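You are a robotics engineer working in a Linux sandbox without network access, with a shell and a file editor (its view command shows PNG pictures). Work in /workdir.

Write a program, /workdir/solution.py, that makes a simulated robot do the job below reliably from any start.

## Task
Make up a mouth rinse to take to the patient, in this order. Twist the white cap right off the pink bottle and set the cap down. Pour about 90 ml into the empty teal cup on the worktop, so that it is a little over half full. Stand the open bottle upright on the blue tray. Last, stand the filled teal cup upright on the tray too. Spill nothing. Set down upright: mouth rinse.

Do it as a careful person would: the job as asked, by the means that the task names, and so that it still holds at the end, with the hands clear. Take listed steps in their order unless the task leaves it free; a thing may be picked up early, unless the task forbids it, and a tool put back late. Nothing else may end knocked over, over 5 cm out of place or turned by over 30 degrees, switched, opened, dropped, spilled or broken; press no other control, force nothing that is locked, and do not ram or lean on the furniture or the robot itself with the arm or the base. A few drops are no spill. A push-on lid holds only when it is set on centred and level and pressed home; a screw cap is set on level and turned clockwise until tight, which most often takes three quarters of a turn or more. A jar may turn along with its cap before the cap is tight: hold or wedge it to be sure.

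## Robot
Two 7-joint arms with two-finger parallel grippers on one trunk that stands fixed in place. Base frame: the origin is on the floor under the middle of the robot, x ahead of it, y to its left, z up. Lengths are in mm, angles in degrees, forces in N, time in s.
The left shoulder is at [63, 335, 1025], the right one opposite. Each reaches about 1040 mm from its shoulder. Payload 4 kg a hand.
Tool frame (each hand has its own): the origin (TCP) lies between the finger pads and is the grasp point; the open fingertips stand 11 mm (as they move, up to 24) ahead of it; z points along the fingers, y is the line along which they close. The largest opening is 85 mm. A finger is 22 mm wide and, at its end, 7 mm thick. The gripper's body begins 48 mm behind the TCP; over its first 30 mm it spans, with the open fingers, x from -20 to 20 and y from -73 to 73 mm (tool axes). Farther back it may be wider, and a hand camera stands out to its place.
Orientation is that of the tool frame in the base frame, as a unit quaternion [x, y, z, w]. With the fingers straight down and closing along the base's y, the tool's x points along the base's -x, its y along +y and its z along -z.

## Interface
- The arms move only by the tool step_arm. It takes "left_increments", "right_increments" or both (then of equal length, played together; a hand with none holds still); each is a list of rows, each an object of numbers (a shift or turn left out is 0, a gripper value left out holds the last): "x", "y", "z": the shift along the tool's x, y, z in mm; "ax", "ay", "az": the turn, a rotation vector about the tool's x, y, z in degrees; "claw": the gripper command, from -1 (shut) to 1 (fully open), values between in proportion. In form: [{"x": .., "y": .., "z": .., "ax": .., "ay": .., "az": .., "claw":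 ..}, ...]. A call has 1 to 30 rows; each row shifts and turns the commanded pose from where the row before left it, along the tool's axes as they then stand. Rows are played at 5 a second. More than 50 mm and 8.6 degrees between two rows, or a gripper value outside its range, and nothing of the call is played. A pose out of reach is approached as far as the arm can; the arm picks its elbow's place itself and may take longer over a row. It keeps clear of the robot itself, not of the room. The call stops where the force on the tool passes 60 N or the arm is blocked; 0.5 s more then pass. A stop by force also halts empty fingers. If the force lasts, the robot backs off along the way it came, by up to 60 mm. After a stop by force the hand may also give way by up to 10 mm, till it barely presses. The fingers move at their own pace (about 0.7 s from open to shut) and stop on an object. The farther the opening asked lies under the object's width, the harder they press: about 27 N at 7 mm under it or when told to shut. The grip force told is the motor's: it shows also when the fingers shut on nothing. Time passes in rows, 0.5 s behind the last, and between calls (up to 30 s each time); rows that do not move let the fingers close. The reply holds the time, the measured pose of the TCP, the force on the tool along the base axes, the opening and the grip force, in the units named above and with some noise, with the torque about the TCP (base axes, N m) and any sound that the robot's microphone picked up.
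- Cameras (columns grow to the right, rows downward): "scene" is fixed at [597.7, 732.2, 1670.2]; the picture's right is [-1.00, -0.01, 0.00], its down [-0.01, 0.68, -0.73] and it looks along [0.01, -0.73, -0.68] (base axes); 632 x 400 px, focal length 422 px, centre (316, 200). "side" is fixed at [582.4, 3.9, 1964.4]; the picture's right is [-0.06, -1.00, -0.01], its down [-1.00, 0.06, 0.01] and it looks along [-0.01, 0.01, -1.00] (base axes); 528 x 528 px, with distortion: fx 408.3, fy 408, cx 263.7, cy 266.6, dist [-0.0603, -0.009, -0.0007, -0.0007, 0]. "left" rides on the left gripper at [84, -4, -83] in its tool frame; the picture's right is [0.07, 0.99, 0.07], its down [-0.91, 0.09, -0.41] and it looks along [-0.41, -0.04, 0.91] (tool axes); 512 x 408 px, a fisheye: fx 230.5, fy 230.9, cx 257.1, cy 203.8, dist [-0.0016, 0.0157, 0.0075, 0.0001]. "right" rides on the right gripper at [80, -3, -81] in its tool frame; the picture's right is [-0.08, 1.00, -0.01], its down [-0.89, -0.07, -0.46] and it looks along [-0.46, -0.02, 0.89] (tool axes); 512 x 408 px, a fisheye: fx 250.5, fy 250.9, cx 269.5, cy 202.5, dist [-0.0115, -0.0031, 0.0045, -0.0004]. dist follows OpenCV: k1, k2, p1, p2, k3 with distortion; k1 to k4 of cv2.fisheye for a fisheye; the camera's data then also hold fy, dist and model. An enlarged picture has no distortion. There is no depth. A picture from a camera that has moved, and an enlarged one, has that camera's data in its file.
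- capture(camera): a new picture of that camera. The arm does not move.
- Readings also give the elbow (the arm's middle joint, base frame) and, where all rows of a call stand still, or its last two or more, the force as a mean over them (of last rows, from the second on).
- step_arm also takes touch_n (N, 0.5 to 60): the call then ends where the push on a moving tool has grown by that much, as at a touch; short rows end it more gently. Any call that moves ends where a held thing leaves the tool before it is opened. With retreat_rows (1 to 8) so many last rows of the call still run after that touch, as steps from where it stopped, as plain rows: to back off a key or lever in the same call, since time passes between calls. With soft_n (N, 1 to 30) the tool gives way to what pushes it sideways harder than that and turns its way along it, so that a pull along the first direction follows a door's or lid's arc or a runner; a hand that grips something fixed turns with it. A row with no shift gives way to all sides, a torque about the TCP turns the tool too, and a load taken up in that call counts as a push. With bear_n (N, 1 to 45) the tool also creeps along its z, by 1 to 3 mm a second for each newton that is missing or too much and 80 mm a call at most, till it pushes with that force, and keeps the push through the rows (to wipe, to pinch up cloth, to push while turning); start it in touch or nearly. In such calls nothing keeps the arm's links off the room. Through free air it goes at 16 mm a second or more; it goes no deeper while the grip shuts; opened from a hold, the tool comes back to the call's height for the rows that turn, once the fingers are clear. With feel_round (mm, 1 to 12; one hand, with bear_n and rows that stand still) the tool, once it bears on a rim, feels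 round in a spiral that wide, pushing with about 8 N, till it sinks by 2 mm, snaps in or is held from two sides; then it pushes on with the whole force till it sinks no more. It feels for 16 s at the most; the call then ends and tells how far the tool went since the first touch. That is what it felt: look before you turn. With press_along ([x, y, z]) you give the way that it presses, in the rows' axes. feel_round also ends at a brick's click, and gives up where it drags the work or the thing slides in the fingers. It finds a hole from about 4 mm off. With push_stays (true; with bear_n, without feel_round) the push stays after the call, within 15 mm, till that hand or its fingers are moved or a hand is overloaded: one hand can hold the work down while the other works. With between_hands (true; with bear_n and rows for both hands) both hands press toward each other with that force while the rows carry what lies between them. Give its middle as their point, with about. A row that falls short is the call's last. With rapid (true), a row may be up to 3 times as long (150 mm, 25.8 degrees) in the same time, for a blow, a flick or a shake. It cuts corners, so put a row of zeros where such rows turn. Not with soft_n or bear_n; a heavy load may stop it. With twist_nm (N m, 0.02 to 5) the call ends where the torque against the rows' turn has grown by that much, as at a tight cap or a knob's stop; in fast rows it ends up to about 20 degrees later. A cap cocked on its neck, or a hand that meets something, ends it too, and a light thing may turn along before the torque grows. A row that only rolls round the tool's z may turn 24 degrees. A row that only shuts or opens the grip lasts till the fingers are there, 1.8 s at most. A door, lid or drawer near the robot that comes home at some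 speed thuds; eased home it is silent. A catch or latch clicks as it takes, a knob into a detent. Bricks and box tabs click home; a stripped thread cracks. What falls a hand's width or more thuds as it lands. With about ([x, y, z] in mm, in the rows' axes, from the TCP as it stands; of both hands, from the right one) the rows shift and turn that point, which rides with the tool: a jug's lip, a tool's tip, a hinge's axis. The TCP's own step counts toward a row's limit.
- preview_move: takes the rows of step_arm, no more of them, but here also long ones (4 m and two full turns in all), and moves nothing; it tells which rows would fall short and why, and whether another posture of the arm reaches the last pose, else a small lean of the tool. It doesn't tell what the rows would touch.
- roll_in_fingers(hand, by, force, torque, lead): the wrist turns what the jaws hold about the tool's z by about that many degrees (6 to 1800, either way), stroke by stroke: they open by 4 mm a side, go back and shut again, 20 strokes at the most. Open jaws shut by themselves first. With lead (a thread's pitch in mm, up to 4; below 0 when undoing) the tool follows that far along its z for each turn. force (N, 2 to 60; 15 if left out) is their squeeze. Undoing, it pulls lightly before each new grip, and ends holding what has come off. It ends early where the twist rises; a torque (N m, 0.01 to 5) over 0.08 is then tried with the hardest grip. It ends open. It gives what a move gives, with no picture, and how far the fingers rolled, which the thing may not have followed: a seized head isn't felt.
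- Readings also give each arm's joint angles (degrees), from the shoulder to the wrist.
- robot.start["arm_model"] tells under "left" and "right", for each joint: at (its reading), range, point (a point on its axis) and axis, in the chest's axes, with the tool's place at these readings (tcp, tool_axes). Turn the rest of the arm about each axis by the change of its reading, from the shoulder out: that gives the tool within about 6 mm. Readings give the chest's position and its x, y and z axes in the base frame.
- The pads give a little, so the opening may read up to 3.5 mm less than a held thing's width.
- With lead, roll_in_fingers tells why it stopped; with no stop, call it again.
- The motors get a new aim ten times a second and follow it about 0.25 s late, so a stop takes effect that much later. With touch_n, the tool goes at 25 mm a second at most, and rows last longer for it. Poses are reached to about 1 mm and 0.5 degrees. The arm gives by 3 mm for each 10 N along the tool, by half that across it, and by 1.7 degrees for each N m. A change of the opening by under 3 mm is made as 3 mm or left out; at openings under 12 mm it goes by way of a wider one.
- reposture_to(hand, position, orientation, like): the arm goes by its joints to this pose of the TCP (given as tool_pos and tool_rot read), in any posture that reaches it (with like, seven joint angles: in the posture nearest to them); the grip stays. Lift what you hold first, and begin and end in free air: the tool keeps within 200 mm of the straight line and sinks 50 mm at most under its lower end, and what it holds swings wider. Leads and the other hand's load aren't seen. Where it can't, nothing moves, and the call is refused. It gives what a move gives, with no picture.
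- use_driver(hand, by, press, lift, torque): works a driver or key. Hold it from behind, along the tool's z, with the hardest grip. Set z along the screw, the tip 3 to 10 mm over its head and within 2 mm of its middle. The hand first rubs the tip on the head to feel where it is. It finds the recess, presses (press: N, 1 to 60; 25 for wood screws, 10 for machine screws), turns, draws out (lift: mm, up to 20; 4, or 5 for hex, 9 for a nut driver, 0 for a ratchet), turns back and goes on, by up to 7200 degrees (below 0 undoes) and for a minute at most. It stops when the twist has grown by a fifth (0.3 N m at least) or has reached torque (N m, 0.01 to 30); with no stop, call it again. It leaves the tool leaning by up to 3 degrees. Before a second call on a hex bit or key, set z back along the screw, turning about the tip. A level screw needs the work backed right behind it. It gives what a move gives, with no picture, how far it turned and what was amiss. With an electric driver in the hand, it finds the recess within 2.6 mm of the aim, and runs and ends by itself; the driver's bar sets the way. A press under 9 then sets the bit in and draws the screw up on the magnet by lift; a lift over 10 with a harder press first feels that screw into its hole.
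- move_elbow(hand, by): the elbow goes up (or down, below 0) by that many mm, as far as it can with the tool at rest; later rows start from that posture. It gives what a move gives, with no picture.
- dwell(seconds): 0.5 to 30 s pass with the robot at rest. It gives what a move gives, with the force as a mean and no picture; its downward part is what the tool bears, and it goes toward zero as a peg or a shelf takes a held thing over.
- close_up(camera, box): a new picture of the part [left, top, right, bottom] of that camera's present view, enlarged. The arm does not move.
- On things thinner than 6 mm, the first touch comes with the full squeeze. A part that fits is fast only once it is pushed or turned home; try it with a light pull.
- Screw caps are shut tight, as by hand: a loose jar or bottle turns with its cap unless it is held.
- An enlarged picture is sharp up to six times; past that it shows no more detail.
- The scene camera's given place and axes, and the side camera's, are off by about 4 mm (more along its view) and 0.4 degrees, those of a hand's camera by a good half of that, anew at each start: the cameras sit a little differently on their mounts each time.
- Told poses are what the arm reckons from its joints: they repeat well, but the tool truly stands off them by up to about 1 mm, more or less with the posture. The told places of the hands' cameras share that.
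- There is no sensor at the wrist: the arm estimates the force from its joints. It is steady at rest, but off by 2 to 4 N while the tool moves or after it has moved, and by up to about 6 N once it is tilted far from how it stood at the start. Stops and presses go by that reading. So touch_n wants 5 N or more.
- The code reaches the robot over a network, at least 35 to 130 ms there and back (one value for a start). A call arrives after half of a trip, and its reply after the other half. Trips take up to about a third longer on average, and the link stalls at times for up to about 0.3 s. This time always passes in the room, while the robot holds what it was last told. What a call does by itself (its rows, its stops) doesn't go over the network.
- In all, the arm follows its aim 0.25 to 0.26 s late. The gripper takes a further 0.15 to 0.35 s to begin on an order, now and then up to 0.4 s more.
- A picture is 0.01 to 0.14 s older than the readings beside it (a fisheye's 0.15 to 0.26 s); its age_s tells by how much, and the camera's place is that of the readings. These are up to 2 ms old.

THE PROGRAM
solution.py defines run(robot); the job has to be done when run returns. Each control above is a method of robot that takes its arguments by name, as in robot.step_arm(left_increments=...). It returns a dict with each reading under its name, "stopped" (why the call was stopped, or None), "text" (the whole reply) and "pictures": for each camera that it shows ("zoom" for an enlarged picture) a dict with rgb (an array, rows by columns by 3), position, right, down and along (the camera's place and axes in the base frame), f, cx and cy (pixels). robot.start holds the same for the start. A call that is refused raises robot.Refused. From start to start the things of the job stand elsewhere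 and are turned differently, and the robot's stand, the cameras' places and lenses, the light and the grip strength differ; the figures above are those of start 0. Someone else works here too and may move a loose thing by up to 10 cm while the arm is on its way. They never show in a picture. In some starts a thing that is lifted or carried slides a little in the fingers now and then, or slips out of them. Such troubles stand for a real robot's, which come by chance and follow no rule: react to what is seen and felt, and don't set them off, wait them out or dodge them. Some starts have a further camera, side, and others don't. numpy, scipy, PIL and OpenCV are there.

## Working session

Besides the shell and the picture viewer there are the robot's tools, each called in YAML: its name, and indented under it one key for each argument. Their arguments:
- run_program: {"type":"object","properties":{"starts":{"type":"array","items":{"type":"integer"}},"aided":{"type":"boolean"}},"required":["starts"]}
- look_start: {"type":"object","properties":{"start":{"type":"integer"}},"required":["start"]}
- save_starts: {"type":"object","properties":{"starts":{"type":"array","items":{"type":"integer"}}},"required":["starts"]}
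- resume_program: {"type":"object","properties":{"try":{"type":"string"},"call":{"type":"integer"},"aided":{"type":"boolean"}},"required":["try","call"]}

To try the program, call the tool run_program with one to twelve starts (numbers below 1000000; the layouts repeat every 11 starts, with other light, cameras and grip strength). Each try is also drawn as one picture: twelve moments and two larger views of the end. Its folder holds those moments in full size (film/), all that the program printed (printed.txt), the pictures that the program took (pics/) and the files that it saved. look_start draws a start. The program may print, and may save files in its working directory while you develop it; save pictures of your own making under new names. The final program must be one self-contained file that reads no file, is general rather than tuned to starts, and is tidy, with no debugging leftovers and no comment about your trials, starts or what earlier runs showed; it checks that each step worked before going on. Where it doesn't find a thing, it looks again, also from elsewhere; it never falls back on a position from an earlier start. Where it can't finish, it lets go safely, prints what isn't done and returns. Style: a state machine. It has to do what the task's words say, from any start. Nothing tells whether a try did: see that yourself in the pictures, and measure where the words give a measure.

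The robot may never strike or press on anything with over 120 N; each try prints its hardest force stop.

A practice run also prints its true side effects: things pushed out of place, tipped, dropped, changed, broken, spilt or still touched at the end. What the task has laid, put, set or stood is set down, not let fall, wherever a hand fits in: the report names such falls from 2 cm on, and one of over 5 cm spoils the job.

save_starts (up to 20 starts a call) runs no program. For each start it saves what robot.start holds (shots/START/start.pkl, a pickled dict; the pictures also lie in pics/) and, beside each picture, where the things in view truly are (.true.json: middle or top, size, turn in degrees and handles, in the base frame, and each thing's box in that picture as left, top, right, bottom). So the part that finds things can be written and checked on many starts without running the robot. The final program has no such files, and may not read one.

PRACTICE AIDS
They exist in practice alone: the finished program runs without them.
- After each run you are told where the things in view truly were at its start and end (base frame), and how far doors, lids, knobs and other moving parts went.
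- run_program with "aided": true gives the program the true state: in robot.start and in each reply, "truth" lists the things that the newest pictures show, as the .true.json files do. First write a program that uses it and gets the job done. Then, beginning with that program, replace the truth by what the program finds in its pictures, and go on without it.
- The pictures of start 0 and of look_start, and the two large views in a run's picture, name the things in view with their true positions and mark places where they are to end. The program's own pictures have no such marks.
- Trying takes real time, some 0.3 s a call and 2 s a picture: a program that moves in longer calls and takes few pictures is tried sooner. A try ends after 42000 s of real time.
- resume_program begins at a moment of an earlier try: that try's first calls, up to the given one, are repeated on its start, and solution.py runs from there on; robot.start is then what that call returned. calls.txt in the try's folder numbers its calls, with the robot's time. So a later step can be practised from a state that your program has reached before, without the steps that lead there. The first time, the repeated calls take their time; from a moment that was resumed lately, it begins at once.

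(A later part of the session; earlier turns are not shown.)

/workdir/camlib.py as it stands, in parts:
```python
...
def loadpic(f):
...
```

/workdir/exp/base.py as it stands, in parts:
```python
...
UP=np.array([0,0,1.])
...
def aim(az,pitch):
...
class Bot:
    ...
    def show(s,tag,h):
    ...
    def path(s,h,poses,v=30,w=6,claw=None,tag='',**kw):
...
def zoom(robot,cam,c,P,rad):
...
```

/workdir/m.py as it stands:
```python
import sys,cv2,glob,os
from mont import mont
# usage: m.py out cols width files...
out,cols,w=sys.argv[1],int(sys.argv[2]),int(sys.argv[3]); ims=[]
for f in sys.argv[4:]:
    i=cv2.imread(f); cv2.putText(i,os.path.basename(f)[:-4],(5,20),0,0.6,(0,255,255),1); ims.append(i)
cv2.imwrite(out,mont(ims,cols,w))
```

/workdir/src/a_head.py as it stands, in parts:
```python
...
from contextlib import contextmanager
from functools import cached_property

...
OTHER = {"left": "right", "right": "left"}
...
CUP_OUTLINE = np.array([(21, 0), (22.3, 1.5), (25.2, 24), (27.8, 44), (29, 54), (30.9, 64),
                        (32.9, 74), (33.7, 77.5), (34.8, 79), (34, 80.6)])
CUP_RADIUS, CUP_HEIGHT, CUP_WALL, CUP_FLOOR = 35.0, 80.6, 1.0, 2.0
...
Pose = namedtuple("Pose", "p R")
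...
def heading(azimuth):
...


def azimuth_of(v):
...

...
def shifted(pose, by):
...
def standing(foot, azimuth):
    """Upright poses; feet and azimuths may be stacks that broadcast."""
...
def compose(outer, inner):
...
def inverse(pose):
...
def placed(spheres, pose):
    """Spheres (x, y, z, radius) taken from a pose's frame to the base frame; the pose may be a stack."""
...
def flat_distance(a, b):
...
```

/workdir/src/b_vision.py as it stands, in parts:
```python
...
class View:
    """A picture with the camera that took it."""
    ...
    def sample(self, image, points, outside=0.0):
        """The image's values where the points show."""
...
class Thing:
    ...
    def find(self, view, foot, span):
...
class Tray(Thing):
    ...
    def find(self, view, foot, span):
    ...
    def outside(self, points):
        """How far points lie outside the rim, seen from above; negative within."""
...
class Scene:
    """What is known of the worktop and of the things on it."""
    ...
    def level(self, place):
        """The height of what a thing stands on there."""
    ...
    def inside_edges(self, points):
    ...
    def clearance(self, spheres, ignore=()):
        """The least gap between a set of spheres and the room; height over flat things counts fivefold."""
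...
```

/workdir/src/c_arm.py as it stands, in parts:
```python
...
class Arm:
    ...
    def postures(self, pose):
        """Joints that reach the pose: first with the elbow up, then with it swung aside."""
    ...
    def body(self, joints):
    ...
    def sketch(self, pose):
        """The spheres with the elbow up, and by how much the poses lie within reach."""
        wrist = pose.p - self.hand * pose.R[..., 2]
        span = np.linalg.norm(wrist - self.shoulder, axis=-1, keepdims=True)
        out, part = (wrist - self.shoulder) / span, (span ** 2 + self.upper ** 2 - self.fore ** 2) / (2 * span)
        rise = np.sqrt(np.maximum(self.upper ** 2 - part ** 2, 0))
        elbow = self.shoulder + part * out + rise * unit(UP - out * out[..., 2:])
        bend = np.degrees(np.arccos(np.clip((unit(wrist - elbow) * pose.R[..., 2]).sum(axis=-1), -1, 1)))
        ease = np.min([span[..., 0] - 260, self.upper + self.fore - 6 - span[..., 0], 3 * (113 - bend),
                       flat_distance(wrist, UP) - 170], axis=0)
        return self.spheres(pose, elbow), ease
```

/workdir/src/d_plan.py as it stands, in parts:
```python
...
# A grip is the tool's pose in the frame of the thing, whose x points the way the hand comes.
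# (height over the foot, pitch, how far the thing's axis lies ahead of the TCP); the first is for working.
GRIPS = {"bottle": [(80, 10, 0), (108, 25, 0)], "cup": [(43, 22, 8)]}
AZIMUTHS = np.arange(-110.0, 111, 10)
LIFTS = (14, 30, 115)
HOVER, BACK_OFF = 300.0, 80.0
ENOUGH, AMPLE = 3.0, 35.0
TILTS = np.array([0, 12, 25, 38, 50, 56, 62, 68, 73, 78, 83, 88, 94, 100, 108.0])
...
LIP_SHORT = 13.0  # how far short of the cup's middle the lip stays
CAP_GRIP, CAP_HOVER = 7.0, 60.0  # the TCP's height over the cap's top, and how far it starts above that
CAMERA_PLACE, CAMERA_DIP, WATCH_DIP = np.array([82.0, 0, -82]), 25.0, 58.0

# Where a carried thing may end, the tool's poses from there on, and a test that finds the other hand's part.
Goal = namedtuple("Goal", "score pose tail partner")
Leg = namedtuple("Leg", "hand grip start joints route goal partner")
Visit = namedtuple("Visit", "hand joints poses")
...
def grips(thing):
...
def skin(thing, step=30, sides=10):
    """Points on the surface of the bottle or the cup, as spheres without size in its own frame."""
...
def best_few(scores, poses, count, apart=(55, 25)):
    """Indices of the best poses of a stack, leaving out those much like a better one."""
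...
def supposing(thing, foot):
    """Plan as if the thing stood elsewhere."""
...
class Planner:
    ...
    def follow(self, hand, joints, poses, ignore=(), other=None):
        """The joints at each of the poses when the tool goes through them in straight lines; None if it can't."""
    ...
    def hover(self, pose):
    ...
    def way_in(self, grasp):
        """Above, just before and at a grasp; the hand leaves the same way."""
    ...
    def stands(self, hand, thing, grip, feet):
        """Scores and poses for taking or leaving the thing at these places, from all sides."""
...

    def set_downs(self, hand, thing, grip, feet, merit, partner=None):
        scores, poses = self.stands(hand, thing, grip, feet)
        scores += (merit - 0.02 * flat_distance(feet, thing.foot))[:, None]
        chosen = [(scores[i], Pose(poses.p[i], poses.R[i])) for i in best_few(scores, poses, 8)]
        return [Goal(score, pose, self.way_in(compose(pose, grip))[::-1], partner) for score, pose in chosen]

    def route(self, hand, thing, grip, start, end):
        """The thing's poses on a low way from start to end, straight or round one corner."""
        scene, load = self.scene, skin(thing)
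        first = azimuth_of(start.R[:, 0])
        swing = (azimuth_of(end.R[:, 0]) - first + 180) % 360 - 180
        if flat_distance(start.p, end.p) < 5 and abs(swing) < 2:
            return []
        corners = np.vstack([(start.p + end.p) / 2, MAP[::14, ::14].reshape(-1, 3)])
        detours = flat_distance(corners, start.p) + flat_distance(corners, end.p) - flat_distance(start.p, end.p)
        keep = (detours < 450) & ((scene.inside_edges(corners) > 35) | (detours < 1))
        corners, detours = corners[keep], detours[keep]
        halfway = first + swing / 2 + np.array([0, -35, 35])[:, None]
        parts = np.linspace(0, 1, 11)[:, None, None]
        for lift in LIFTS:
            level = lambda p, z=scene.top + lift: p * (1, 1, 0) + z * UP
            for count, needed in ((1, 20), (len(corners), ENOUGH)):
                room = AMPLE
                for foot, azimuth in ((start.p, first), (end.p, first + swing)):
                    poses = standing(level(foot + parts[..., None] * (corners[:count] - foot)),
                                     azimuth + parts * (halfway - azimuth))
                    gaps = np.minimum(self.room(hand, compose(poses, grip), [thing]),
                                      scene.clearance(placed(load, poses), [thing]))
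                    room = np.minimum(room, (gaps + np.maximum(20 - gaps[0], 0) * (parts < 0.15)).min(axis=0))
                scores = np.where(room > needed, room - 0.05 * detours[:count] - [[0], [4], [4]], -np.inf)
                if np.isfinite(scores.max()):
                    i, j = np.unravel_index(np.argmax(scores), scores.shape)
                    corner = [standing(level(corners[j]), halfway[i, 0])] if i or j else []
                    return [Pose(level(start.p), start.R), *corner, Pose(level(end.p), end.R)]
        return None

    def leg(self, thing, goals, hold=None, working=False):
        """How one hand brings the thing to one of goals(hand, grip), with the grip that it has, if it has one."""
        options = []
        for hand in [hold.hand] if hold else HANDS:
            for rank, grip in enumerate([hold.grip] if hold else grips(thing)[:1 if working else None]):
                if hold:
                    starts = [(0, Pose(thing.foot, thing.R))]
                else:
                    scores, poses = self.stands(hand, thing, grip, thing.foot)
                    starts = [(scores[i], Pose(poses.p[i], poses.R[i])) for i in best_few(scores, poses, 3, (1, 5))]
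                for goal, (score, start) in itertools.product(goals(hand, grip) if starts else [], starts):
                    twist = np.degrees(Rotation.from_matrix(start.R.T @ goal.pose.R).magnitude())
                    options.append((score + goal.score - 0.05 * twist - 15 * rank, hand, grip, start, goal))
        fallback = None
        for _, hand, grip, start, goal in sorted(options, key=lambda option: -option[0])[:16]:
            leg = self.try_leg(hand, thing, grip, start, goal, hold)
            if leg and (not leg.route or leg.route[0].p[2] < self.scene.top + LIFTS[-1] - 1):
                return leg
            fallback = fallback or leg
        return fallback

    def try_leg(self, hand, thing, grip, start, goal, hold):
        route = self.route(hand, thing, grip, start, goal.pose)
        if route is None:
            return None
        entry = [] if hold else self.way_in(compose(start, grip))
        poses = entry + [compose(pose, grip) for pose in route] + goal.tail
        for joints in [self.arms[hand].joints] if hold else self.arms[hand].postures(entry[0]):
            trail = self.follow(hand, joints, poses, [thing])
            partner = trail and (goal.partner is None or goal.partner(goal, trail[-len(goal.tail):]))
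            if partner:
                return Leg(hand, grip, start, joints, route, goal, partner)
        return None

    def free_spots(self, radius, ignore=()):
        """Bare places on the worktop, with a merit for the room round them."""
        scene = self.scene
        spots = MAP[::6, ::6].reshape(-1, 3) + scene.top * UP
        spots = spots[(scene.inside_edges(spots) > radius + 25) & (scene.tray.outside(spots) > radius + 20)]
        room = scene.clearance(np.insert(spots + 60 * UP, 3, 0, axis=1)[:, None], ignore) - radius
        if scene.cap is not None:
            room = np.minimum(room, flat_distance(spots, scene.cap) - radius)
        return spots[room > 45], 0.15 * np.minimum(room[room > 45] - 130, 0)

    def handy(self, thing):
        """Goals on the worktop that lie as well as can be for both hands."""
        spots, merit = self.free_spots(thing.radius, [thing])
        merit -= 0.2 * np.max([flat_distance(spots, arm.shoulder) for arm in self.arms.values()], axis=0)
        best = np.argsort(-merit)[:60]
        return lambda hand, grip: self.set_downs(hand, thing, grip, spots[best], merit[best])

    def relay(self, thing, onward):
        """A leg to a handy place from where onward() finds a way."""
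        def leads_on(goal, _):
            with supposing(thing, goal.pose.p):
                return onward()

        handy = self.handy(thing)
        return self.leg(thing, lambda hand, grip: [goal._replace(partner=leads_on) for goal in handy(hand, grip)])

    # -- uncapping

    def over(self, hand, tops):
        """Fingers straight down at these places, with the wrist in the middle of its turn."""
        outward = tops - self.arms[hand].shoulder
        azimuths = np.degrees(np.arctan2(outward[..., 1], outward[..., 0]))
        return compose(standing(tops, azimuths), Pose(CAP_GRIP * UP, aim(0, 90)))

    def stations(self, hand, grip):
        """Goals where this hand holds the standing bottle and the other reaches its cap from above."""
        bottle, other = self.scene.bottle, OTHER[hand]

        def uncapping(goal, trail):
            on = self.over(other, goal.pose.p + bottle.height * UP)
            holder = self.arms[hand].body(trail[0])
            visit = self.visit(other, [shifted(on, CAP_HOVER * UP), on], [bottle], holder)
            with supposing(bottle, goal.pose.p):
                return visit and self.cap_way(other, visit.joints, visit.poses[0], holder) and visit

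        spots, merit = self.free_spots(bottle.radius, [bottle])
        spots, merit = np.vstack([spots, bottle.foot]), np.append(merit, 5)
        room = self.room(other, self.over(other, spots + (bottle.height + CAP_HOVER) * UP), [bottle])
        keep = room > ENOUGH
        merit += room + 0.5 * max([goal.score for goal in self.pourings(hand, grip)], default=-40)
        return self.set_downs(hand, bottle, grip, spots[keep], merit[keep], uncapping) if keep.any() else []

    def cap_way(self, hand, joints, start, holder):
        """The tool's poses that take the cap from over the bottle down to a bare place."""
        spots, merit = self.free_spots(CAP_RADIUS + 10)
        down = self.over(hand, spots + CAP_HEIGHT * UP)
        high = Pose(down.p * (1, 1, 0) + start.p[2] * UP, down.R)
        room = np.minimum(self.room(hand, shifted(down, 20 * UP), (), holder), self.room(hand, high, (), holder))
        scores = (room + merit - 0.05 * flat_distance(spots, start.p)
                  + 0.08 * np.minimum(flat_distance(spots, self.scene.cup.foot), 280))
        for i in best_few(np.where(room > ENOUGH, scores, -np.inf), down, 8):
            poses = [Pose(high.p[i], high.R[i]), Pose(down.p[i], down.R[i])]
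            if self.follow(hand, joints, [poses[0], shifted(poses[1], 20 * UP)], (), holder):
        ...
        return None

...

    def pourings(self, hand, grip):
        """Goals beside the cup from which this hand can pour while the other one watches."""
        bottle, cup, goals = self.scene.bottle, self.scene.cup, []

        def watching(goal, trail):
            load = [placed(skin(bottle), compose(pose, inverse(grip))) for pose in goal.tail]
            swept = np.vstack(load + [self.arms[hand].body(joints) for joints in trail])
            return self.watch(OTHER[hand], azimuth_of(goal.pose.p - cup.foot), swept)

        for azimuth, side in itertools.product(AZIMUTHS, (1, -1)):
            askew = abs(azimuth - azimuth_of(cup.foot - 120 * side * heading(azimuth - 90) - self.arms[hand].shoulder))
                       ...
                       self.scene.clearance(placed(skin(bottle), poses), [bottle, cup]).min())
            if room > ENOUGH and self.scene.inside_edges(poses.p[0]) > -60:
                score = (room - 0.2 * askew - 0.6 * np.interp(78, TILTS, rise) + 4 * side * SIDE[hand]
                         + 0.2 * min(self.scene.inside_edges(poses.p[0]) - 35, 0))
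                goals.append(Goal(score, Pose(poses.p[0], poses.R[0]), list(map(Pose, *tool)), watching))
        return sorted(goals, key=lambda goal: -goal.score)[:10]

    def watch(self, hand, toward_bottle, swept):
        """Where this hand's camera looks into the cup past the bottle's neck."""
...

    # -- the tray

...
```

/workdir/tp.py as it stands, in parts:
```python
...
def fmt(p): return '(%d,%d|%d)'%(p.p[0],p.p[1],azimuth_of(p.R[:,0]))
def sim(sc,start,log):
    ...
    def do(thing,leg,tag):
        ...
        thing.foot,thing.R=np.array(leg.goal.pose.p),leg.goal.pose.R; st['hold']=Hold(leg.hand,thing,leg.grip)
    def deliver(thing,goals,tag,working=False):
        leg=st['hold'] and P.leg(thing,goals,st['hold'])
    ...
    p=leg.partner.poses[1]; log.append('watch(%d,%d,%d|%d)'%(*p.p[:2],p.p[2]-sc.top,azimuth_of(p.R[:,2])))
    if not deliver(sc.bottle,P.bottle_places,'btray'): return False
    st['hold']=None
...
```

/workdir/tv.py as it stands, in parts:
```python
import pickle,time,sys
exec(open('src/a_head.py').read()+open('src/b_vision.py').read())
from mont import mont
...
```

```bash
cd /workdir && kill -- -$(cat /tmp/bash_jobs.1000/a345e49414f6/pid); python - <<'E'
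s=open('/workdir/src/d_plan.py').read()
old=s[s.index("    def leg(self"):s.index("    def free_spots")]
new='''    def viable(self, hand, thing, goal):
        """Whether the hand can do its part at a goal, and what has to follow there can follow."""
        for joints in self.arms[hand].postures(goal.tail[0]):
            trail = self.follow(hand, joints, goal.tail, [thing])
            if trail:
                return goal.sequel is None or bool(goal.sequel(goal, trail))
        return False

    def leg(self, thing, goals, hold=None):
        """How one hand brings the thing to one of goals(hand, grip), with the hold that it has, if any."""
        options = []
        for hand, grip in [(hold.hand, hold.grip)] if hold else itertools.product(HANDS, grips(thing)):
            if hold:
                starts = [(0, standing(thing.foot, azimuth_of(thing.R[:, 0])))]
            else:
                scores, poses = self.stands(hand, thing, grip, thing.foot)
                starts = [(scores[i] - 0.7 * grip.p[2], Pose(poses.p[i], poses.R[i]))
                          for i in best_few(scores, poses, 3, (1, 5))]
            for goal, (score, start) in itertools.product(goals(hand, grip) if starts else [], starts):
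                twist = np.degrees(Rotation.from_matrix(start.R.T @ goal.pose.R).magnitude())
                options.append((score + goal.score - 0.05 * twist, hand, grip, start, goal))
        best, most, tries, viable = None, -np.inf, 0, {}
        for score, hand, grip, start, goal in sorted(options, key=lambda option: -option[0]):
            if score <= most or tries >= (6 if best else 12):
                break
            if id(goal) not in viable:
                viable[id(goal)] = self.viable(hand, thing, goal)
            if not viable[id(goal)]:
                continue
            tries += 1
            cost, route = self.route(hand, thing, grip, start, goal.pose)
            if score - cost <= most:
                continue
            poses = [] if hold else self.way_in(compose(start, grip))
            poses += [compose(pose, grip) for pose in route] + goal.tail
            for joints in [self.arms[hand].joints] if hold else self.arms[hand].postures(poses[0]):
                if self.follow(hand, joints, poses, [thing]):
                    best, most = Leg(hand, grip, start, joints, route, goal), score - cost
                    break
        return best

'''
s=s.replace(old,new)
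old=s[s.index("    def relay(self"):s.index("    # -- uncapping")]
new='''    def reaches(self, thing, goals):
        """Whether any of the goals would do, if only the thing could be brought there."""
        return any(self.viable(hand, thing, goal) for hand in HANDS for grip in grips(thing) for goal in goals(hand, grip))

    def relay(self, thing, onward, hold=None):
        """A leg to a handy place at which onward() holds."""
        def leads_on(goal, _):
            with supposing(thing, goal.pose.p):
                return onward()

        handy = self.handy(thing)
        return self.leg(thing, lambda hand, grip: [goal._replace(sequel=leads_on) for goal in handy(hand, grip)[:4]], hold)

'''
s=s.replace(old,new)
s=s.replace('Goal = namedtuple("Goal", "score pose tail partner")','Goal = namedtuple("Goal", "score pose tail sequel")').replace("route goal partner","route goal")
s=s.replace("and a test that finds the other hand's part.","and a test of what has to follow.")
s=s.replace("merit, partner=None)","merit, sequel=None)").replace("[::-1], partner)","[::-1], sequel)")
s=s.replace("0.02 * flat_distance(feet, thing.foot)","0.04 * flat_distance(feet, thing.foot)")
old=s[s.index("    def route(self"):s.index("    def viable")]
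new='''    def route(self, hand, thing, grip, start, end):
        """A cost and the thing's poses on a low way from start to end, straight or round one corner."""
        scene, load = self.scene, skin(thing, 45, 8)
        first = azimuth_of(start.R[:, 0])
        swing = (azimuth_of(end.R[:, 0]) - first + 180) % 360 - 180
        if flat_distance(start.p, end.p) < 5 and abs(swing) < 2:
            return 0.0, []
        corners = np.vstack([(start.p + end.p) / 2, MAP[::11, ::11].reshape(-1, 3)])
        detours = flat_distance(corners, start.p) + flat_distance(corners, end.p) - flat_distance(start.p, end.p)
        keep = (detours < 450) & ((scene.inside_edges(corners) > 30) | (detours < 1))
        corners, detours = corners[keep], detours[keep]
        halfway = first + swing / 2 + np.array([0, -30, 30])[:, None]
        parts = np.linspace(0, 1, 11)[:, None, None]
        least, best = np.inf, None
        for (lift, risk), straight in itertools.product(LIFTS.items(), (True, False)):
            count = 1 if straight else len(corners)
            if least < risk + (0 if straight else 8):
                continue
            feet = np.vstack([start.p, end.p, corners[:count]]) * (1, 1, 0) + (scene.top + lift) * UP
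            room = 22.0
            for foot, azimuth in zip(feet, (first, first + swing)):
                poses = standing(foot + parts[..., None] * (feet[2:] - foot), azimuth + parts * (halfway - azimuth))
                gaps = np.minimum(self.room(hand, compose(poses, grip), [thing]),
                                  scene.clearance(placed(load, poses), [thing]))
                room = np.minimum(room, gaps[1:].min(axis=0))
            costs = np.where(room > ENOUGH, risk + 1.5 * (22 - room) + 0.06 * detours[:count] + [[0], [4], [4]], np.inf)
            if costs.min() < least:
                i, j = np.unravel_index(np.argmin(costs), costs.shape)
                corner = [standing(feet[2 + j], halfway[i, 0])] if i or j else []
                least, best = costs.min(), [Pose(feet[0], start.R), *corner, Pose(feet[1], end.R)]
        return least, best

'''
s=s.replace(old,new)
s=s.replace("LIFTS = (14, 30, 115)","LIFTS = {14: 0, 29: 6, 120: 70}  # heights at which a thing may be carried, and what each costs")
old=s[s.index("    def stations(self"):s.index("    def cap_way")]
new='''    def uncapping(self, hand, holder):
        """How this hand comes down on the cap, given the spheres of the arm that holds the bottle."""
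        bottle = self.scene.bottle
        on = self.over(hand, bottle.foot + bottle.height * UP)
        poses = [shifted(on, 100 * (UP - on.R[:, 0])), shifted(on, CAP_HOVER * UP), on]
        visit = self.visit(hand, poses, [bottle], holder)
        return visit and self.cap_way(hand, visit.joints, poses[1], holder) and visit

    def stations(self, hand, grip):
        """Goals where this hand holds the standing bottle and the other reaches its cap from above."""
        bottle, other = self.scene.bottle, OTHER[hand]

        def uncaps(goal, trail):
            with supposing(bottle, goal.pose.p):
                return self.uncapping(other, self.arms[hand].body(trail[0]))

        if grip.p[2] > WORKING_GRIP:
            return []
        spots, merit = self.free_spots(bottle.radius, [bottle])
        if self.scene.tray.outside(bottle.foot) > bottle.radius:
            spots, merit = np.vstack([spots, [*bottle.foot[:2], self.scene.top]]), np.append(merit, 5)
        room = self.room(other, self.over(other, spots + (bottle.height + CAP_HOVER) * UP), [bottle])
        keep = room > ENOUGH
        merit += room + np.max([goal.score - 0.04 * flat_distance(spots, goal.pose.p) for goal in self.pourings(hand, grip)]
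                               + [np.full(len(spots), -25)], axis=0)
        merit -= 0.2 * np.clip(flat_distance(self.scene.tray.foot, self.arms[hand].shoulder) - 850, 0, 100)
        return self.set_downs(hand, bottle, grip, spots[keep], merit[keep], uncaps) if keep.any() else []

'''
s=s.replace(old,new)
s=s.replace("CAP_GRIP, CAP_HOVER = 7.0, 60.0","CAP_GRIP, CAP_HOVER = 7.0, 32.0")
s=s.replace("AZIMUTHS = np","WORKING_GRIP = 100.0  # the highest grip on the bottle that will do for uncapping and pouring\nAZIMUTHS = np").replace("; the first is for working.",".")
old=s[s.index("    def pourings(self"):s.index("        for azimuth, side in itertools")]
new='''    def pourings(self, hand, grip):
        """Goals beside the cup from which this hand can pour while the other one watches."""
        bottle, cup, goals = self.scene.bottle, self.scene.cup, []

        def watched(goal, trail):
            return self.watch(hand, grip, goal.tail, trail)

        if grip.p[2] > WORKING_GRIP:
            return []
'''
s=s.replace(old,new).replace("*tool)), watching)","*tool)), watched)")
old=s[s.index("    def watch(self"):s.index("    # -- the tray")]
new='''    def watch(self, pourer, grip, path, trail):
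        """How the other hand gets its camera to look into the cup, clear of the pour and past the bottle's neck."""
        hand, bottle, cup = OTHER[pourer], self.scene.bottle, self.scene.cup
        swept = np.vstack([placed(skin(bottle), compose(pose, inverse(grip))) for pose in path]
                          + [self.arms[pourer].body(joints) for joints in trail])
        aside = np.arange(-120.0, 121, 8)
        ways = standing(cup.foot + cup.height * UP, azimuth_of(path[0].p - cup.foot) + aside)
        for distance, dip in LOOKOUTS:
            R = aim(0, dip - CAMERA_DIP)
            poses = compose(ways, Pose(-distance * aim(0, dip)[:, 2] - R @ CAMERA_PLACE, R))
            room = np.minimum(self.room(hand, poses, [bottle], swept), self.room(hand, self.hover(poses), [bottle], swept))
            scores = np.where(room > 15, room - 0.15 * np.abs(np.abs(aside) - 55), -np.inf)
            for i in best_few(scores, poses, 2, (1000, 15)):
                pose = Pose(poses.p[i], poses.R[i])
                visit = self.visit(hand, [self.hover(pose), pose], [bottle], swept)
                if visit:
                    return visit
        return None

'''
s=s.replace(old,new)
s=s.replace("CAMERA_PLACE, CAMERA_DIP, WATCH_DIP = np.array([82.0, 0, -82]), 25.0, 58.0","CAMERA_PLACE, CAMERA_DIP = np.array([82.0, 0, -82]), 25.0\nLOOKOUTS = ((230, 58), (300, 56), (380, 52), (470, 47), (560, 43))  # distances and dips for looking into the cup")
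open('/workdir/src/d_plan.py','w').write(s)
s=open('/workdir/src/c_arm.py').read()
s=s.replace("self.upper + self.fore - 6 - span[..., 0]","1.5 * (self.upper + self.fore - 6 - span[..., 0])")
open('/workdir/src/c_arm.py','w').write(s)
s=open('/workdir/tp.py').read()
old=s[s.index("    def deliver"):s.index("    if not deliver(sc.bottle,P.bottle_places")]
new='''    def deliver(thing,goals,tag):
        leg=st['hold'] and P.leg(thing,goals,st['hold'])
        if not leg and not P.reaches(thing,goals): log.append('UNREACH '+tag); return None
        if not leg and st['hold']:
            if thing.foot[2]>sc.level(thing.foot)+3 or not P.leg(thing,goals):
                l=P.relay(thing,lambda:P.leg(thing,goals),st['hold'])
                if not l: log.append('NO putdown'); return None
                do(thing,l,'down')
            st['hold']=None
        leg=leg or P.leg(thing,goals)
        if not leg:
            l=P.relay(thing,lambda:P.leg(thing,goals))
            if not l: log.append('NO '+tag); return None
            do(thing,l,'relay'); st['hold']=None; leg=P.leg(thing,goals)
        do(thing,leg,tag); return leg
    leg=deliver(sc.bottle,P.stations,'station')
    if not leg: return False
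    hb=arms[leg.hand].body(arms[leg.hand].joints); v=P.uncapping(OTHER[leg.hand],hb)
    if not v: log.append('NO uncap'); return False
    w=P.cap_way(v.hand,v.joints,v.poses[1],hb); sc.cap=w[1].p; log.append('cap'+fmt(w[1]))
    leg=deliver(sc.bottle,P.pourings,'pour')
    if not leg:
        st['hold']=None; l=P.relay(sc.cup,lambda:P.reaches(sc.bottle,P.pourings))
        if not l: return False
        do(sc.cup,l,'movecup'); st['hold']=None; leg=deliver(sc.bottle,P.pourings,'pour')
        if not leg: return False
    v=P.watch(leg.hand,leg.grip,leg.goal.tail,P.follow(leg.hand,arms[leg.hand].joints,leg.goal.tail,[sc.bottle]))
    if not v: log.append('NO watch'); return False
    p=v.poses[1]; log.append('watch(%d,%d,%d|%d)'%(*p.p[:2],p.p[2]-sc.top,azimuth_of(p.R[:,2])))
'''
s=s.replace(old,new)
open('/workdir/tp.py','w').write(s)
E
timeout 500 python tp.py
```

```text
0 False 5s station:l h82 (901,-60|-59)>(700,55|-54)>(630,-290|-50) L29 s64 | cap(600,-470|-14) | pour:l h82 >(685,-223|-40) L14 s20 | NO watch
1 True 4s station:l h83 (790,1|-29)>(630,-170|-40) L14 s54 | cap(600,-500|-17) | pour:l h83 >(773,-179|-29) L14 s27 | watch(624,-334,165|28) | btray:l h83 >(634,331|-29) L29 s171 | ctray:r h44 (710,-288|-9)>(638,207|40) L29 s70
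2 True 5s station:l h81 (834,-224|-19)>(630,-230|-40) L14 s75 | cap(570,-620|-29) | pour:l h81 >(865,-220|-45)>(699,69|-50) L29 s23 | watch(613,-109,163|96) | btray:l h81 >(895,370|0) L29 s191 | ctray:l h43 (603,-11|-19)>(790,301|0) L29 s76
3 True 3s station:l h79 (659,0|-29)>(630,-140|-40) L14 s83 | cap(600,-620|-27) | pour:l h79 >(824,-258|-40) L14 s28 | watch(650,-384,161|18) | btray:l h79 >(819,388|40) L29 s155 | ctray:l h42 (743,-354|-59)>(725,309|-9) L29 s63
4 True 5s station:l h80 (859,-214|-9)>(630,-200|-40) L14 s75 | cap(630,-350|-1) | pour:l h80 >(645,55|-29)>(794,65|-19) L14 s28 | watch(674,-113,162|38) | btray:l h80 >(829,387|29) L29 s185 | ctray:r h43 (751,-52|19)>(719,338|40) L29 s74
5 True 9s station:l h80 (922,-121|-19)>(810,-220|-5)>(570,-350|-50) L29 s62 | cap(570,-560|-23) | pour:l h80 >(865,-220|-15)>(725,-53|-40) L29 s26 | watch(551,-179,163|17) | btray:l h80 >(712,257|-19) L29 s194 | ctray:r h43 (644,-149|40)>(732,134|40) L29 s78
6 True 9s relay:r h108 (973,-37|40)>(865,-165|35)>(630,-50|29) L14 s-116 | station:l h80 (630,-50|-40)>(630,-170|-40) L14 s78 | cap(630,-380|-4) | pour:l h80 >(780,-148|-29) L14 s19 | watch(645,-40,270|0) | btray:l h80 >(700,-55|-19)>(884,224|-9) L29 s199 | ctray:r h43 (843,-40|19)>(796,141|29) L29 s83
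7 True 9s station:r h79 (897,-256|19)>(975,-55|29)>(630,130|40) L29 s41 | cap(600,310|-2) | pour:r h79 >(920,-55|40)>(732,-296|40) L29 s21 | watch(651,-102,161|-89) | btray:r h79 >(920,-110|40)>(867,238|40) L29 s90 | ctray:l h42 (651,-200|-29)>(590,165|-4)>(824,327|19) L29 s19
8 True 6s station:r h82 (714,444|50)>(600,370|50) L14 s19 | cap(390,550|32) | pour:l h82 (600,370|40)>(700,440|45)>(804,601|50) L14 s22 | watch(731,303,320|51) | btray:l h82 >(574,662|59) L29 s184 | ctray:l h44 (901,520|9)>(554,540|59) L29 s71
10 True 7s station:l h78 (909,15|-50)>(645,220|-45)>(600,-170|-40) L14 s71 | cap(660,-350|-1) | pour:l h78 >(645,110|-29)>(769,111|-19) L14 s28 | watch(649,-66,161|37) | btray:l h78 >(717,447|19) L29 s179 | ctray:r h42 (726,-6|29)>(599,446|59) L29 s68
20 True 5s station:l h80 (754,-5|-29)>(630,-170|-40) L14 s80 | cap(630,-500|-16) | pour:l h80 >(822,-239|-40) L14 s28 | watch(648,-366,163|17) | btray:l h80 >(823,353|0) L29 s157 | ctray:l h43 (741,-335|-40)>(721,421|9) L29 s60bash: kill: (-2963) - No such process
```

```bash
cd /workdir
python - <<'E'
s=open('/workdir/src/d_plan.py').read()
s=s.replace('''                if self.follow(hand, joints, poses, [thing]):
                    best, most''','''                trail = self.follow(hand, joints, poses, [thing])
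                if trail and (goal.sequel is None or goal.sequel(goal, trail[-len(goal.tail):])):
                    best, most''')
old=s[s.index("        def leads_on"):s.index("    # -- uncapping")]
new='''        @cache
        def leads_on(*foot):
            with supposing(thing, np.array(foot)):
                return onward()

        def goals(hand, grip):
            return self.set_downs(hand, thing, grip, spots[best], merit[best], lambda goal, _: leads_on(*goal.pose.p))[:4]

        spots, merit = self.free_spots(thing.radius, [thing])
        merit -= 0.2 * np.max([flat_distance(spots, arm.shoulder) for arm in self.arms.values()], axis=0)
        best = np.argsort(-merit)[:60]
        return self.leg(thing, goals, hold)

'''
s=s.replace(old,new)
s=s.replace(s[s.index("    def handy(self"):s.index("    def reaches")],"")
s=s.replace("A leg to a handy place at which onward() holds.","A leg to a place on the worktop that is handy for both hands and at which onward() holds.")
old=s[s.index("    def watch(self"):s.index("    # -- the tray")]
new='''    def lookouts(self, hand, bottles, pourer):
        """Scores and tool poses for looking into the cup past the bottle's neck, clear of the pouring arm."""
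        bottle, cup, found = self.scene.bottle, self.scene.cup, []
        swept = np.concatenate([placed(skin(bottle, 60, 6), bottles), pourer], axis=1)[::2].reshape(-1, 4)
        aside = np.arange(-120.0, 121, 10)
        ways = standing(cup.foot + cup.height * UP, azimuth_of(bottles.p[0] - cup.foot) + aside)
        for distance, dip in LOOKOUTS:
            R = aim(0, dip - CAMERA_DIP)
            poses = compose(ways, Pose(-distance * aim(0, dip)[:, 2] - R @ CAMERA_PLACE, R))
            room = np.minimum(self.room(hand, poses, [bottle], swept), self.room(hand, self.hover(poses), [bottle], swept))
            scores = np.where(room > 15, 0.5 * room - 0.1 * np.abs(np.abs(aside) - 55) - 0.08 * distance, -np.inf)
            found += [(scores[i], Pose(poses.p[i], poses.R[i])) for i in best_few(scores, poses, 2, (1000, 12))]
            if len(found) > 2:
                break
        return sorted(found, key=lambda lookout: -lookout[0])

    def watch(self, pourer, grip, path, trail):
        """How the other hand gets its camera over the cup, given the pouring hand's poses and joints."""
        bottles = compose(Pose(*map(np.array, zip(*path))), inverse(grip))
        bodies = np.array([self.arms[pourer].body(joints) for joints in trail])
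        for _, pose in self.lookouts(OTHER[pourer], bottles, bodies):
            visit = self.visit(OTHER[pourer], [self.hover(pose), pose], [self.scene.bottle], bodies.reshape(-1, 4))
            if visit:
                return visit
        return None

'''
s=s.replace(old,new)
old=s[s.index("            if room > ENOUGH and self.scene.inside_edges"):s.index("        return sorted(goals, key=lambda goal")]
new='''            inside = self.scene.inside_edges(poses.p[0])
            lookouts = room > ENOUGH and inside > -60 and self.lookouts(OTHER[hand], poses, self.arms[hand].sketch(tool)[0])
            if lookouts:
                score = room + lookouts[0][0] - 0.2 * askew - 0.6 * np.interp(78, TILTS, rise) + 0.2 * min(inside - 35, 0)
                goals.append(Goal(score, Pose(poses.p[0], poses.R[0]), list(map(Pose, *tool)), watched))
'''
s=s.replace(old,new)
open('/workdir/src/d_plan.py','w').write(s)
s=open('/workdir/src/a_head.py').read()
s=s.replace("import cached_property","import cache, cached_property")
open('/workdir/src/a_head.py','w').write(s)
E
timeout 300 python tp.py 0 6 7 8; ls runs/009_start9/pics/*zoom.png | wc -l; python m.py viz/b.png 6 300 $(ls runs/009_start9/pics/*zoom.png | tail -18)
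```

```text
0 True 9s station:l h82 (901,-60|-59)>(700,55|-54)>(630,-290|-50) L29 s50 | cap(600,-470|-14) | pour:l h82 >(645,-55|-25)>(766,0|0) L29 s15 | watch(717,-211,165|59) | btray:l h82 >(845,214|-9) L29 s202 | ctray:r h44 (766,-126|19)>(763,121|29) L29 s80
6 True 10s relay:r h108 (973,-37|40)>(865,-165|35)>(630,-50|29) L14 s-116 | station:l h80 (630,-50|-40)>(630,-170|-40) L14 s64 | cap(630,-380|-4) | pour:l h80 >(700,0|-25)>(865,83|-9) L29 s12 | watch(780,-114,163|50) | btray:l h80 >(884,224|-9) L29 s209 | ctray:r h43 (843,-40|19)>(796,141|29) L29 s83
7 True 10s station:r h79 (897,-256|19)>(975,-55|29)>(630,130|40) L29 s32 | cap(600,310|-2) | pour:r h79 >(920,0|45)>(747,-280|50) L29 s14 | watch(651,-102,161|-89) | btray:r h79 >(920,-55|45)>(867,238|40) L29 s91 | ctray:l h42 (651,-200|-29)>(590,165|-4)>(824,327|19) L29 s19
8 True 8s station:r h82 (714,444|50)>(600,370|50) L14 s19 | cap(390,550|32) | pour:l h82 (600,370|40)>(923,396|9) L14 s-3 | watch(690,343,320|40) | btray:l h82 >(810,440|9)>(574,662|9) L29 s177 | ctray:l h44 (901,520|9)>(554,540|59) L29 s71
13
```

View /workdir/viz/b.png

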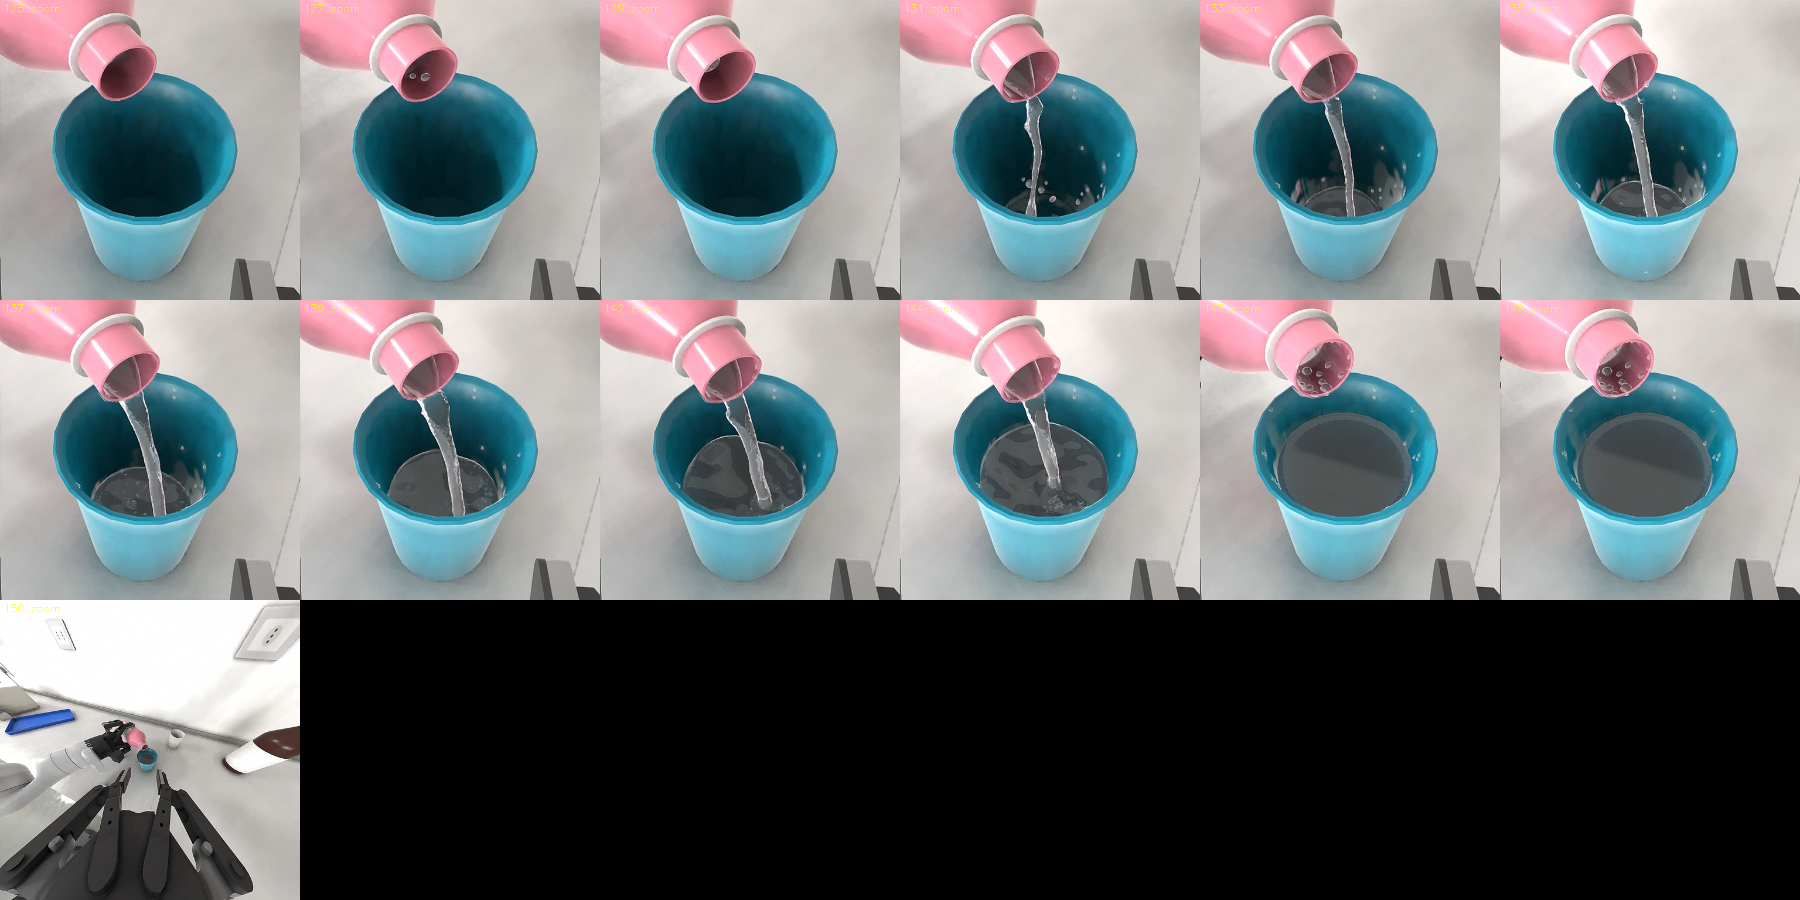

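```bash
cd /workdir && cat >> src/b_vision.py <<'E'


class Gauge:
    """Reads the cup's contents from where the grey liquid meets the teal far wall."""

    def __init__(self, cup, view, foot):
        heights = np.arange(CUP_FLOOR, CUP_HEIGHT - 4, 0.5)
        radii = np.interp(heights, CUP_OUTLINE[:, 1], CUP_OUTLINE[:, 0]) - CUP_WALL
        volumes = np.cumsum(np.pi * radii ** 2 * 0.5) * cup.scale ** 3 / 1000
        away = np.array([heading(azimuth_of(foot - view.position) + a) for a in np.arange(-56, 57, 2)])
        wall = foot + cup.scale * (radii[:, None, None] * away + heights[:, None, None] * UP)
        rays = wall - view.position
        at_rim = view.position + rays * (foot[2] + cup.height - view.position[2]) / rays[..., 2:]
        shown = flat_distance(at_rim, foot) < cup.radius - 5
        rows = shown.sum(axis=1) > 16
        self.wall, self.shown, self.volumes = wall[rows], shown[rows], volumes[rows]

    def read(self, view):
        """The volume in the cup; 0 while the liquid is too low to show."""
        red, green, blue = (view.sample(plane, self.wall) for plane in np.moveaxis(view.balanced, 2, 0))
        grey = red / ((green + blue) / 2 + 0.05)
        usable = self.shown & (grey < 1.15)
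        wet = (np.clip((grey - 0.5) / 0.12, -1, 1) * usable).sum(axis=1) / np.maximum(usable.sum(axis=1), 1)
        filled = np.cumsum(wet)
        return float(self.volumes[np.argmax(filled)]) if filled.max() > 1.5 else 0.0
E
cat > tg.py <<'E'
import glob,sys,time
exec(open('src/a_head.py').read()+open('src/b_vision.py').read())
from camlib import loadpic
for run in ('005','006','009'):
    cup=Scene().cup; cup.foot=np.array([743,-335,860.]); g=None; out=[]; strips=[]
    for f in sorted(glob.glob(f'runs/{run}_start9/pics/*zoom.png')):
        v=View('right',loadpic(f),np.eye(3))
        if v.focal[0]<600 or v.rgb.shape[0]!=512: continue
        if g is None or np.abs(v.told_axes-ax).max()>0.01:
            fit=cup.find(v,cup.foot,20); ax=v.told_axes
            if fit.share<0.4: continue
            g=Gauge(cup,v,fit.foot); print(fit.foot.round(1),round(fit.share,2),g.volumes[[0,-1]].round())
        t0=time.time(); out.append(round(g.read(v),1)); dt=time.time()-t0
        r,gr,b=(v.sample(p,g.wall) for p in np.moveaxis(v.balanced,2,0)); grey=np.where(g.shown,r/((gr+b)/2+.05),np.nan)
        if run=='009': print(np.nanmedian(grey,axis=1)[::8].round(2))
    print(run,out,dt)
E
python tg.py; grep -o "^[0-9.]* t [0-9.]*" runs/009_start9/printed.txt | tr '\n' ';'; grep -o "'name': 'rinse cup'[^}]*" runs/00[5-9]_start9/printed.txt | tail -3
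```

```text
[ 742.7 -335.8  860.1] 0.8 [  1. 166.]
005 [0.0, 0.0, 0.0, 0.0, 0.0, 0.0, 0.0, 0.0, 0.0, 0.0, 0.0, 0.0, 0.0, 0.0, 0.0, 12.8, 20.9, 75.5, 59.3, 74.4, 83.5, 68.9, 77.7, 84.6, 88.1, 71.0, 82.3, 96.5, 89.3, 108.9] 0.005955696105957031
[ 743.6 -335.4  859.2] 0.84 [  1. 166.]
[ 738.2 -343.7  856.5] 0.91 [  9. 166.]
006 [108.9, 112.8, 112.8, 112.8, 114.2] 0.0014832019805908203
[ 742.9 -335.7  860.1] 0.76 [  1. 166.]
[0.04 0.04 0.04 0.05 0.05 0.05 0.05 0.06 0.07 0.07 0.07 0.08 0.09 0.1
 0.11 0.13 0.18 0.4  0.57]
[0.04 0.04 0.04 0.05 0.05 0.05 0.06 0.06 0.07 0.07 0.08 0.09 0.1  0.11
 0.12 0.14 0.19 0.41 0.59]
[0.04 0.04 0.04 0.04 0.05 0.06 0.06 0.06 0.07 0.08 0.08 0.09 0.1  0.11
 0.12 0.14 0.19 0.41 0.58]
[0.57 0.52 0.1  0.07 0.08 0.07 0.07 0.07 0.07 0.07 0.11 0.13 0.11 0.11
 0.12 0.14 0.19 0.41 0.58]
[0.83 0.8  0.69 0.6  0.45 0.38 0.24 0.11 0.11 0.08 0.08 0.11 0.1  0.11
 0.12 0.14 0.19 0.42 0.59]
[0.82 0.82 0.8  0.64 0.45 0.34 0.16 0.12 0.12 0.09 0.12 0.14 0.11 0.12
 0.14 0.16 0.22 0.41 0.59]
[0.83 0.83 0.83 0.83 0.79 0.8  0.4  0.14 0.11 0.07 0.07 0.08 0.1  0.1
 0.12 0.14 0.2  0.41 0.57]
[0.84 0.84 0.84 0.83 0.83 0.83 0.83 0.83 0.77 0.08 0.08 0.12 0.1  0.11
 0.13 0.16 0.2  0.41 0.56]
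[0.83 0.84 0.84 0.84 0.83 0.83 0.79 0.79 0.81 0.79 0.8  0.41 0.08 0.1
 0.12 0.13 0.19 0.41 0.59]
[0.84 0.83 0.83 0.84 0.83 0.82 0.83 0.82 0.82 0.82 0.81 0.76 0.73 0.49
 0.13 0.15 0.19 0.43 0.58]
[0.85 0.85 0.85 0.85 0.85 0.84 0.82 0.8  0.8  0.79 0.77 0.75 0.73 0.72
 0.76 0.19 0.19 0.32 0.55]
[0.85 0.85 0.85 0.84 0.85 0.84 0.82 0.8  0.8  0.79 0.77 0.75 0.73 0.72
 0.76 0.18 0.2  0.32 0.55]
009 [0.0, 0.0, 0.0, 5.9, 21.8, 22.6, 37.7, 58.3, 81.1, 100.1, 114.2, 114.2] 0.006362199783325195
 t 157.6;83.0 t 158.4;84.5 t 159.3;86.0 t 160.2;87.5 t 161.1;89.0 t 162.0;90.5 t 162.9;92.0 t 163.8;93.5 t 164.6;94.5 t 165.5;95.5 t 166.4; t 168.0;runs/006_start9/printed.txt:'name': 'rinse cup', 'centre': [829.0, 344.0, 904.0], 'size': [71.0, 68.0, 81.0], 'yaw': 57.0, 'tilt': 0, 'foot_top_z': [864.0, 945.0]
runs/008_start9/printed.txt:'name': 'rinse cup', 'centre': [738.0, -340.0, 935.0], 'size': [71.0, 68.0, 81.0], 'yaw': 35.0, 'tilt': 0, 'foot_top_z': [894.0, 975.0]
runs/008_start9/printed.txt:'name': 'rinse cup', 'centre': [739.0, -140.0, 935.0], 'size': [71.0, 68.0, 81.0], 'yaw': 35.0, 'tilt': 0, 'foot_top_z': [895.0, 976.0]
```

```bash
cd /workdir && python m.py viz/b.png 6 300 $(ls runs/005_start9/pics/*zoom.png | tail -18); grep -o "^[0-9.]* t [0-9.]*" runs/005_start9/printed.txt | tr '\n' ';'
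```

```text
79 t 157.6;80 t 161.2;81 t 164.8;82 t 168.4;83 t 171.9;84 t 175.5;85 t 179.1;86 t 182.6;87 t 186.2;88 t 189.8;89 t 193.4;90 t 196.9;91 t 200.5;92 t 204.1;93 t 207.7;
```

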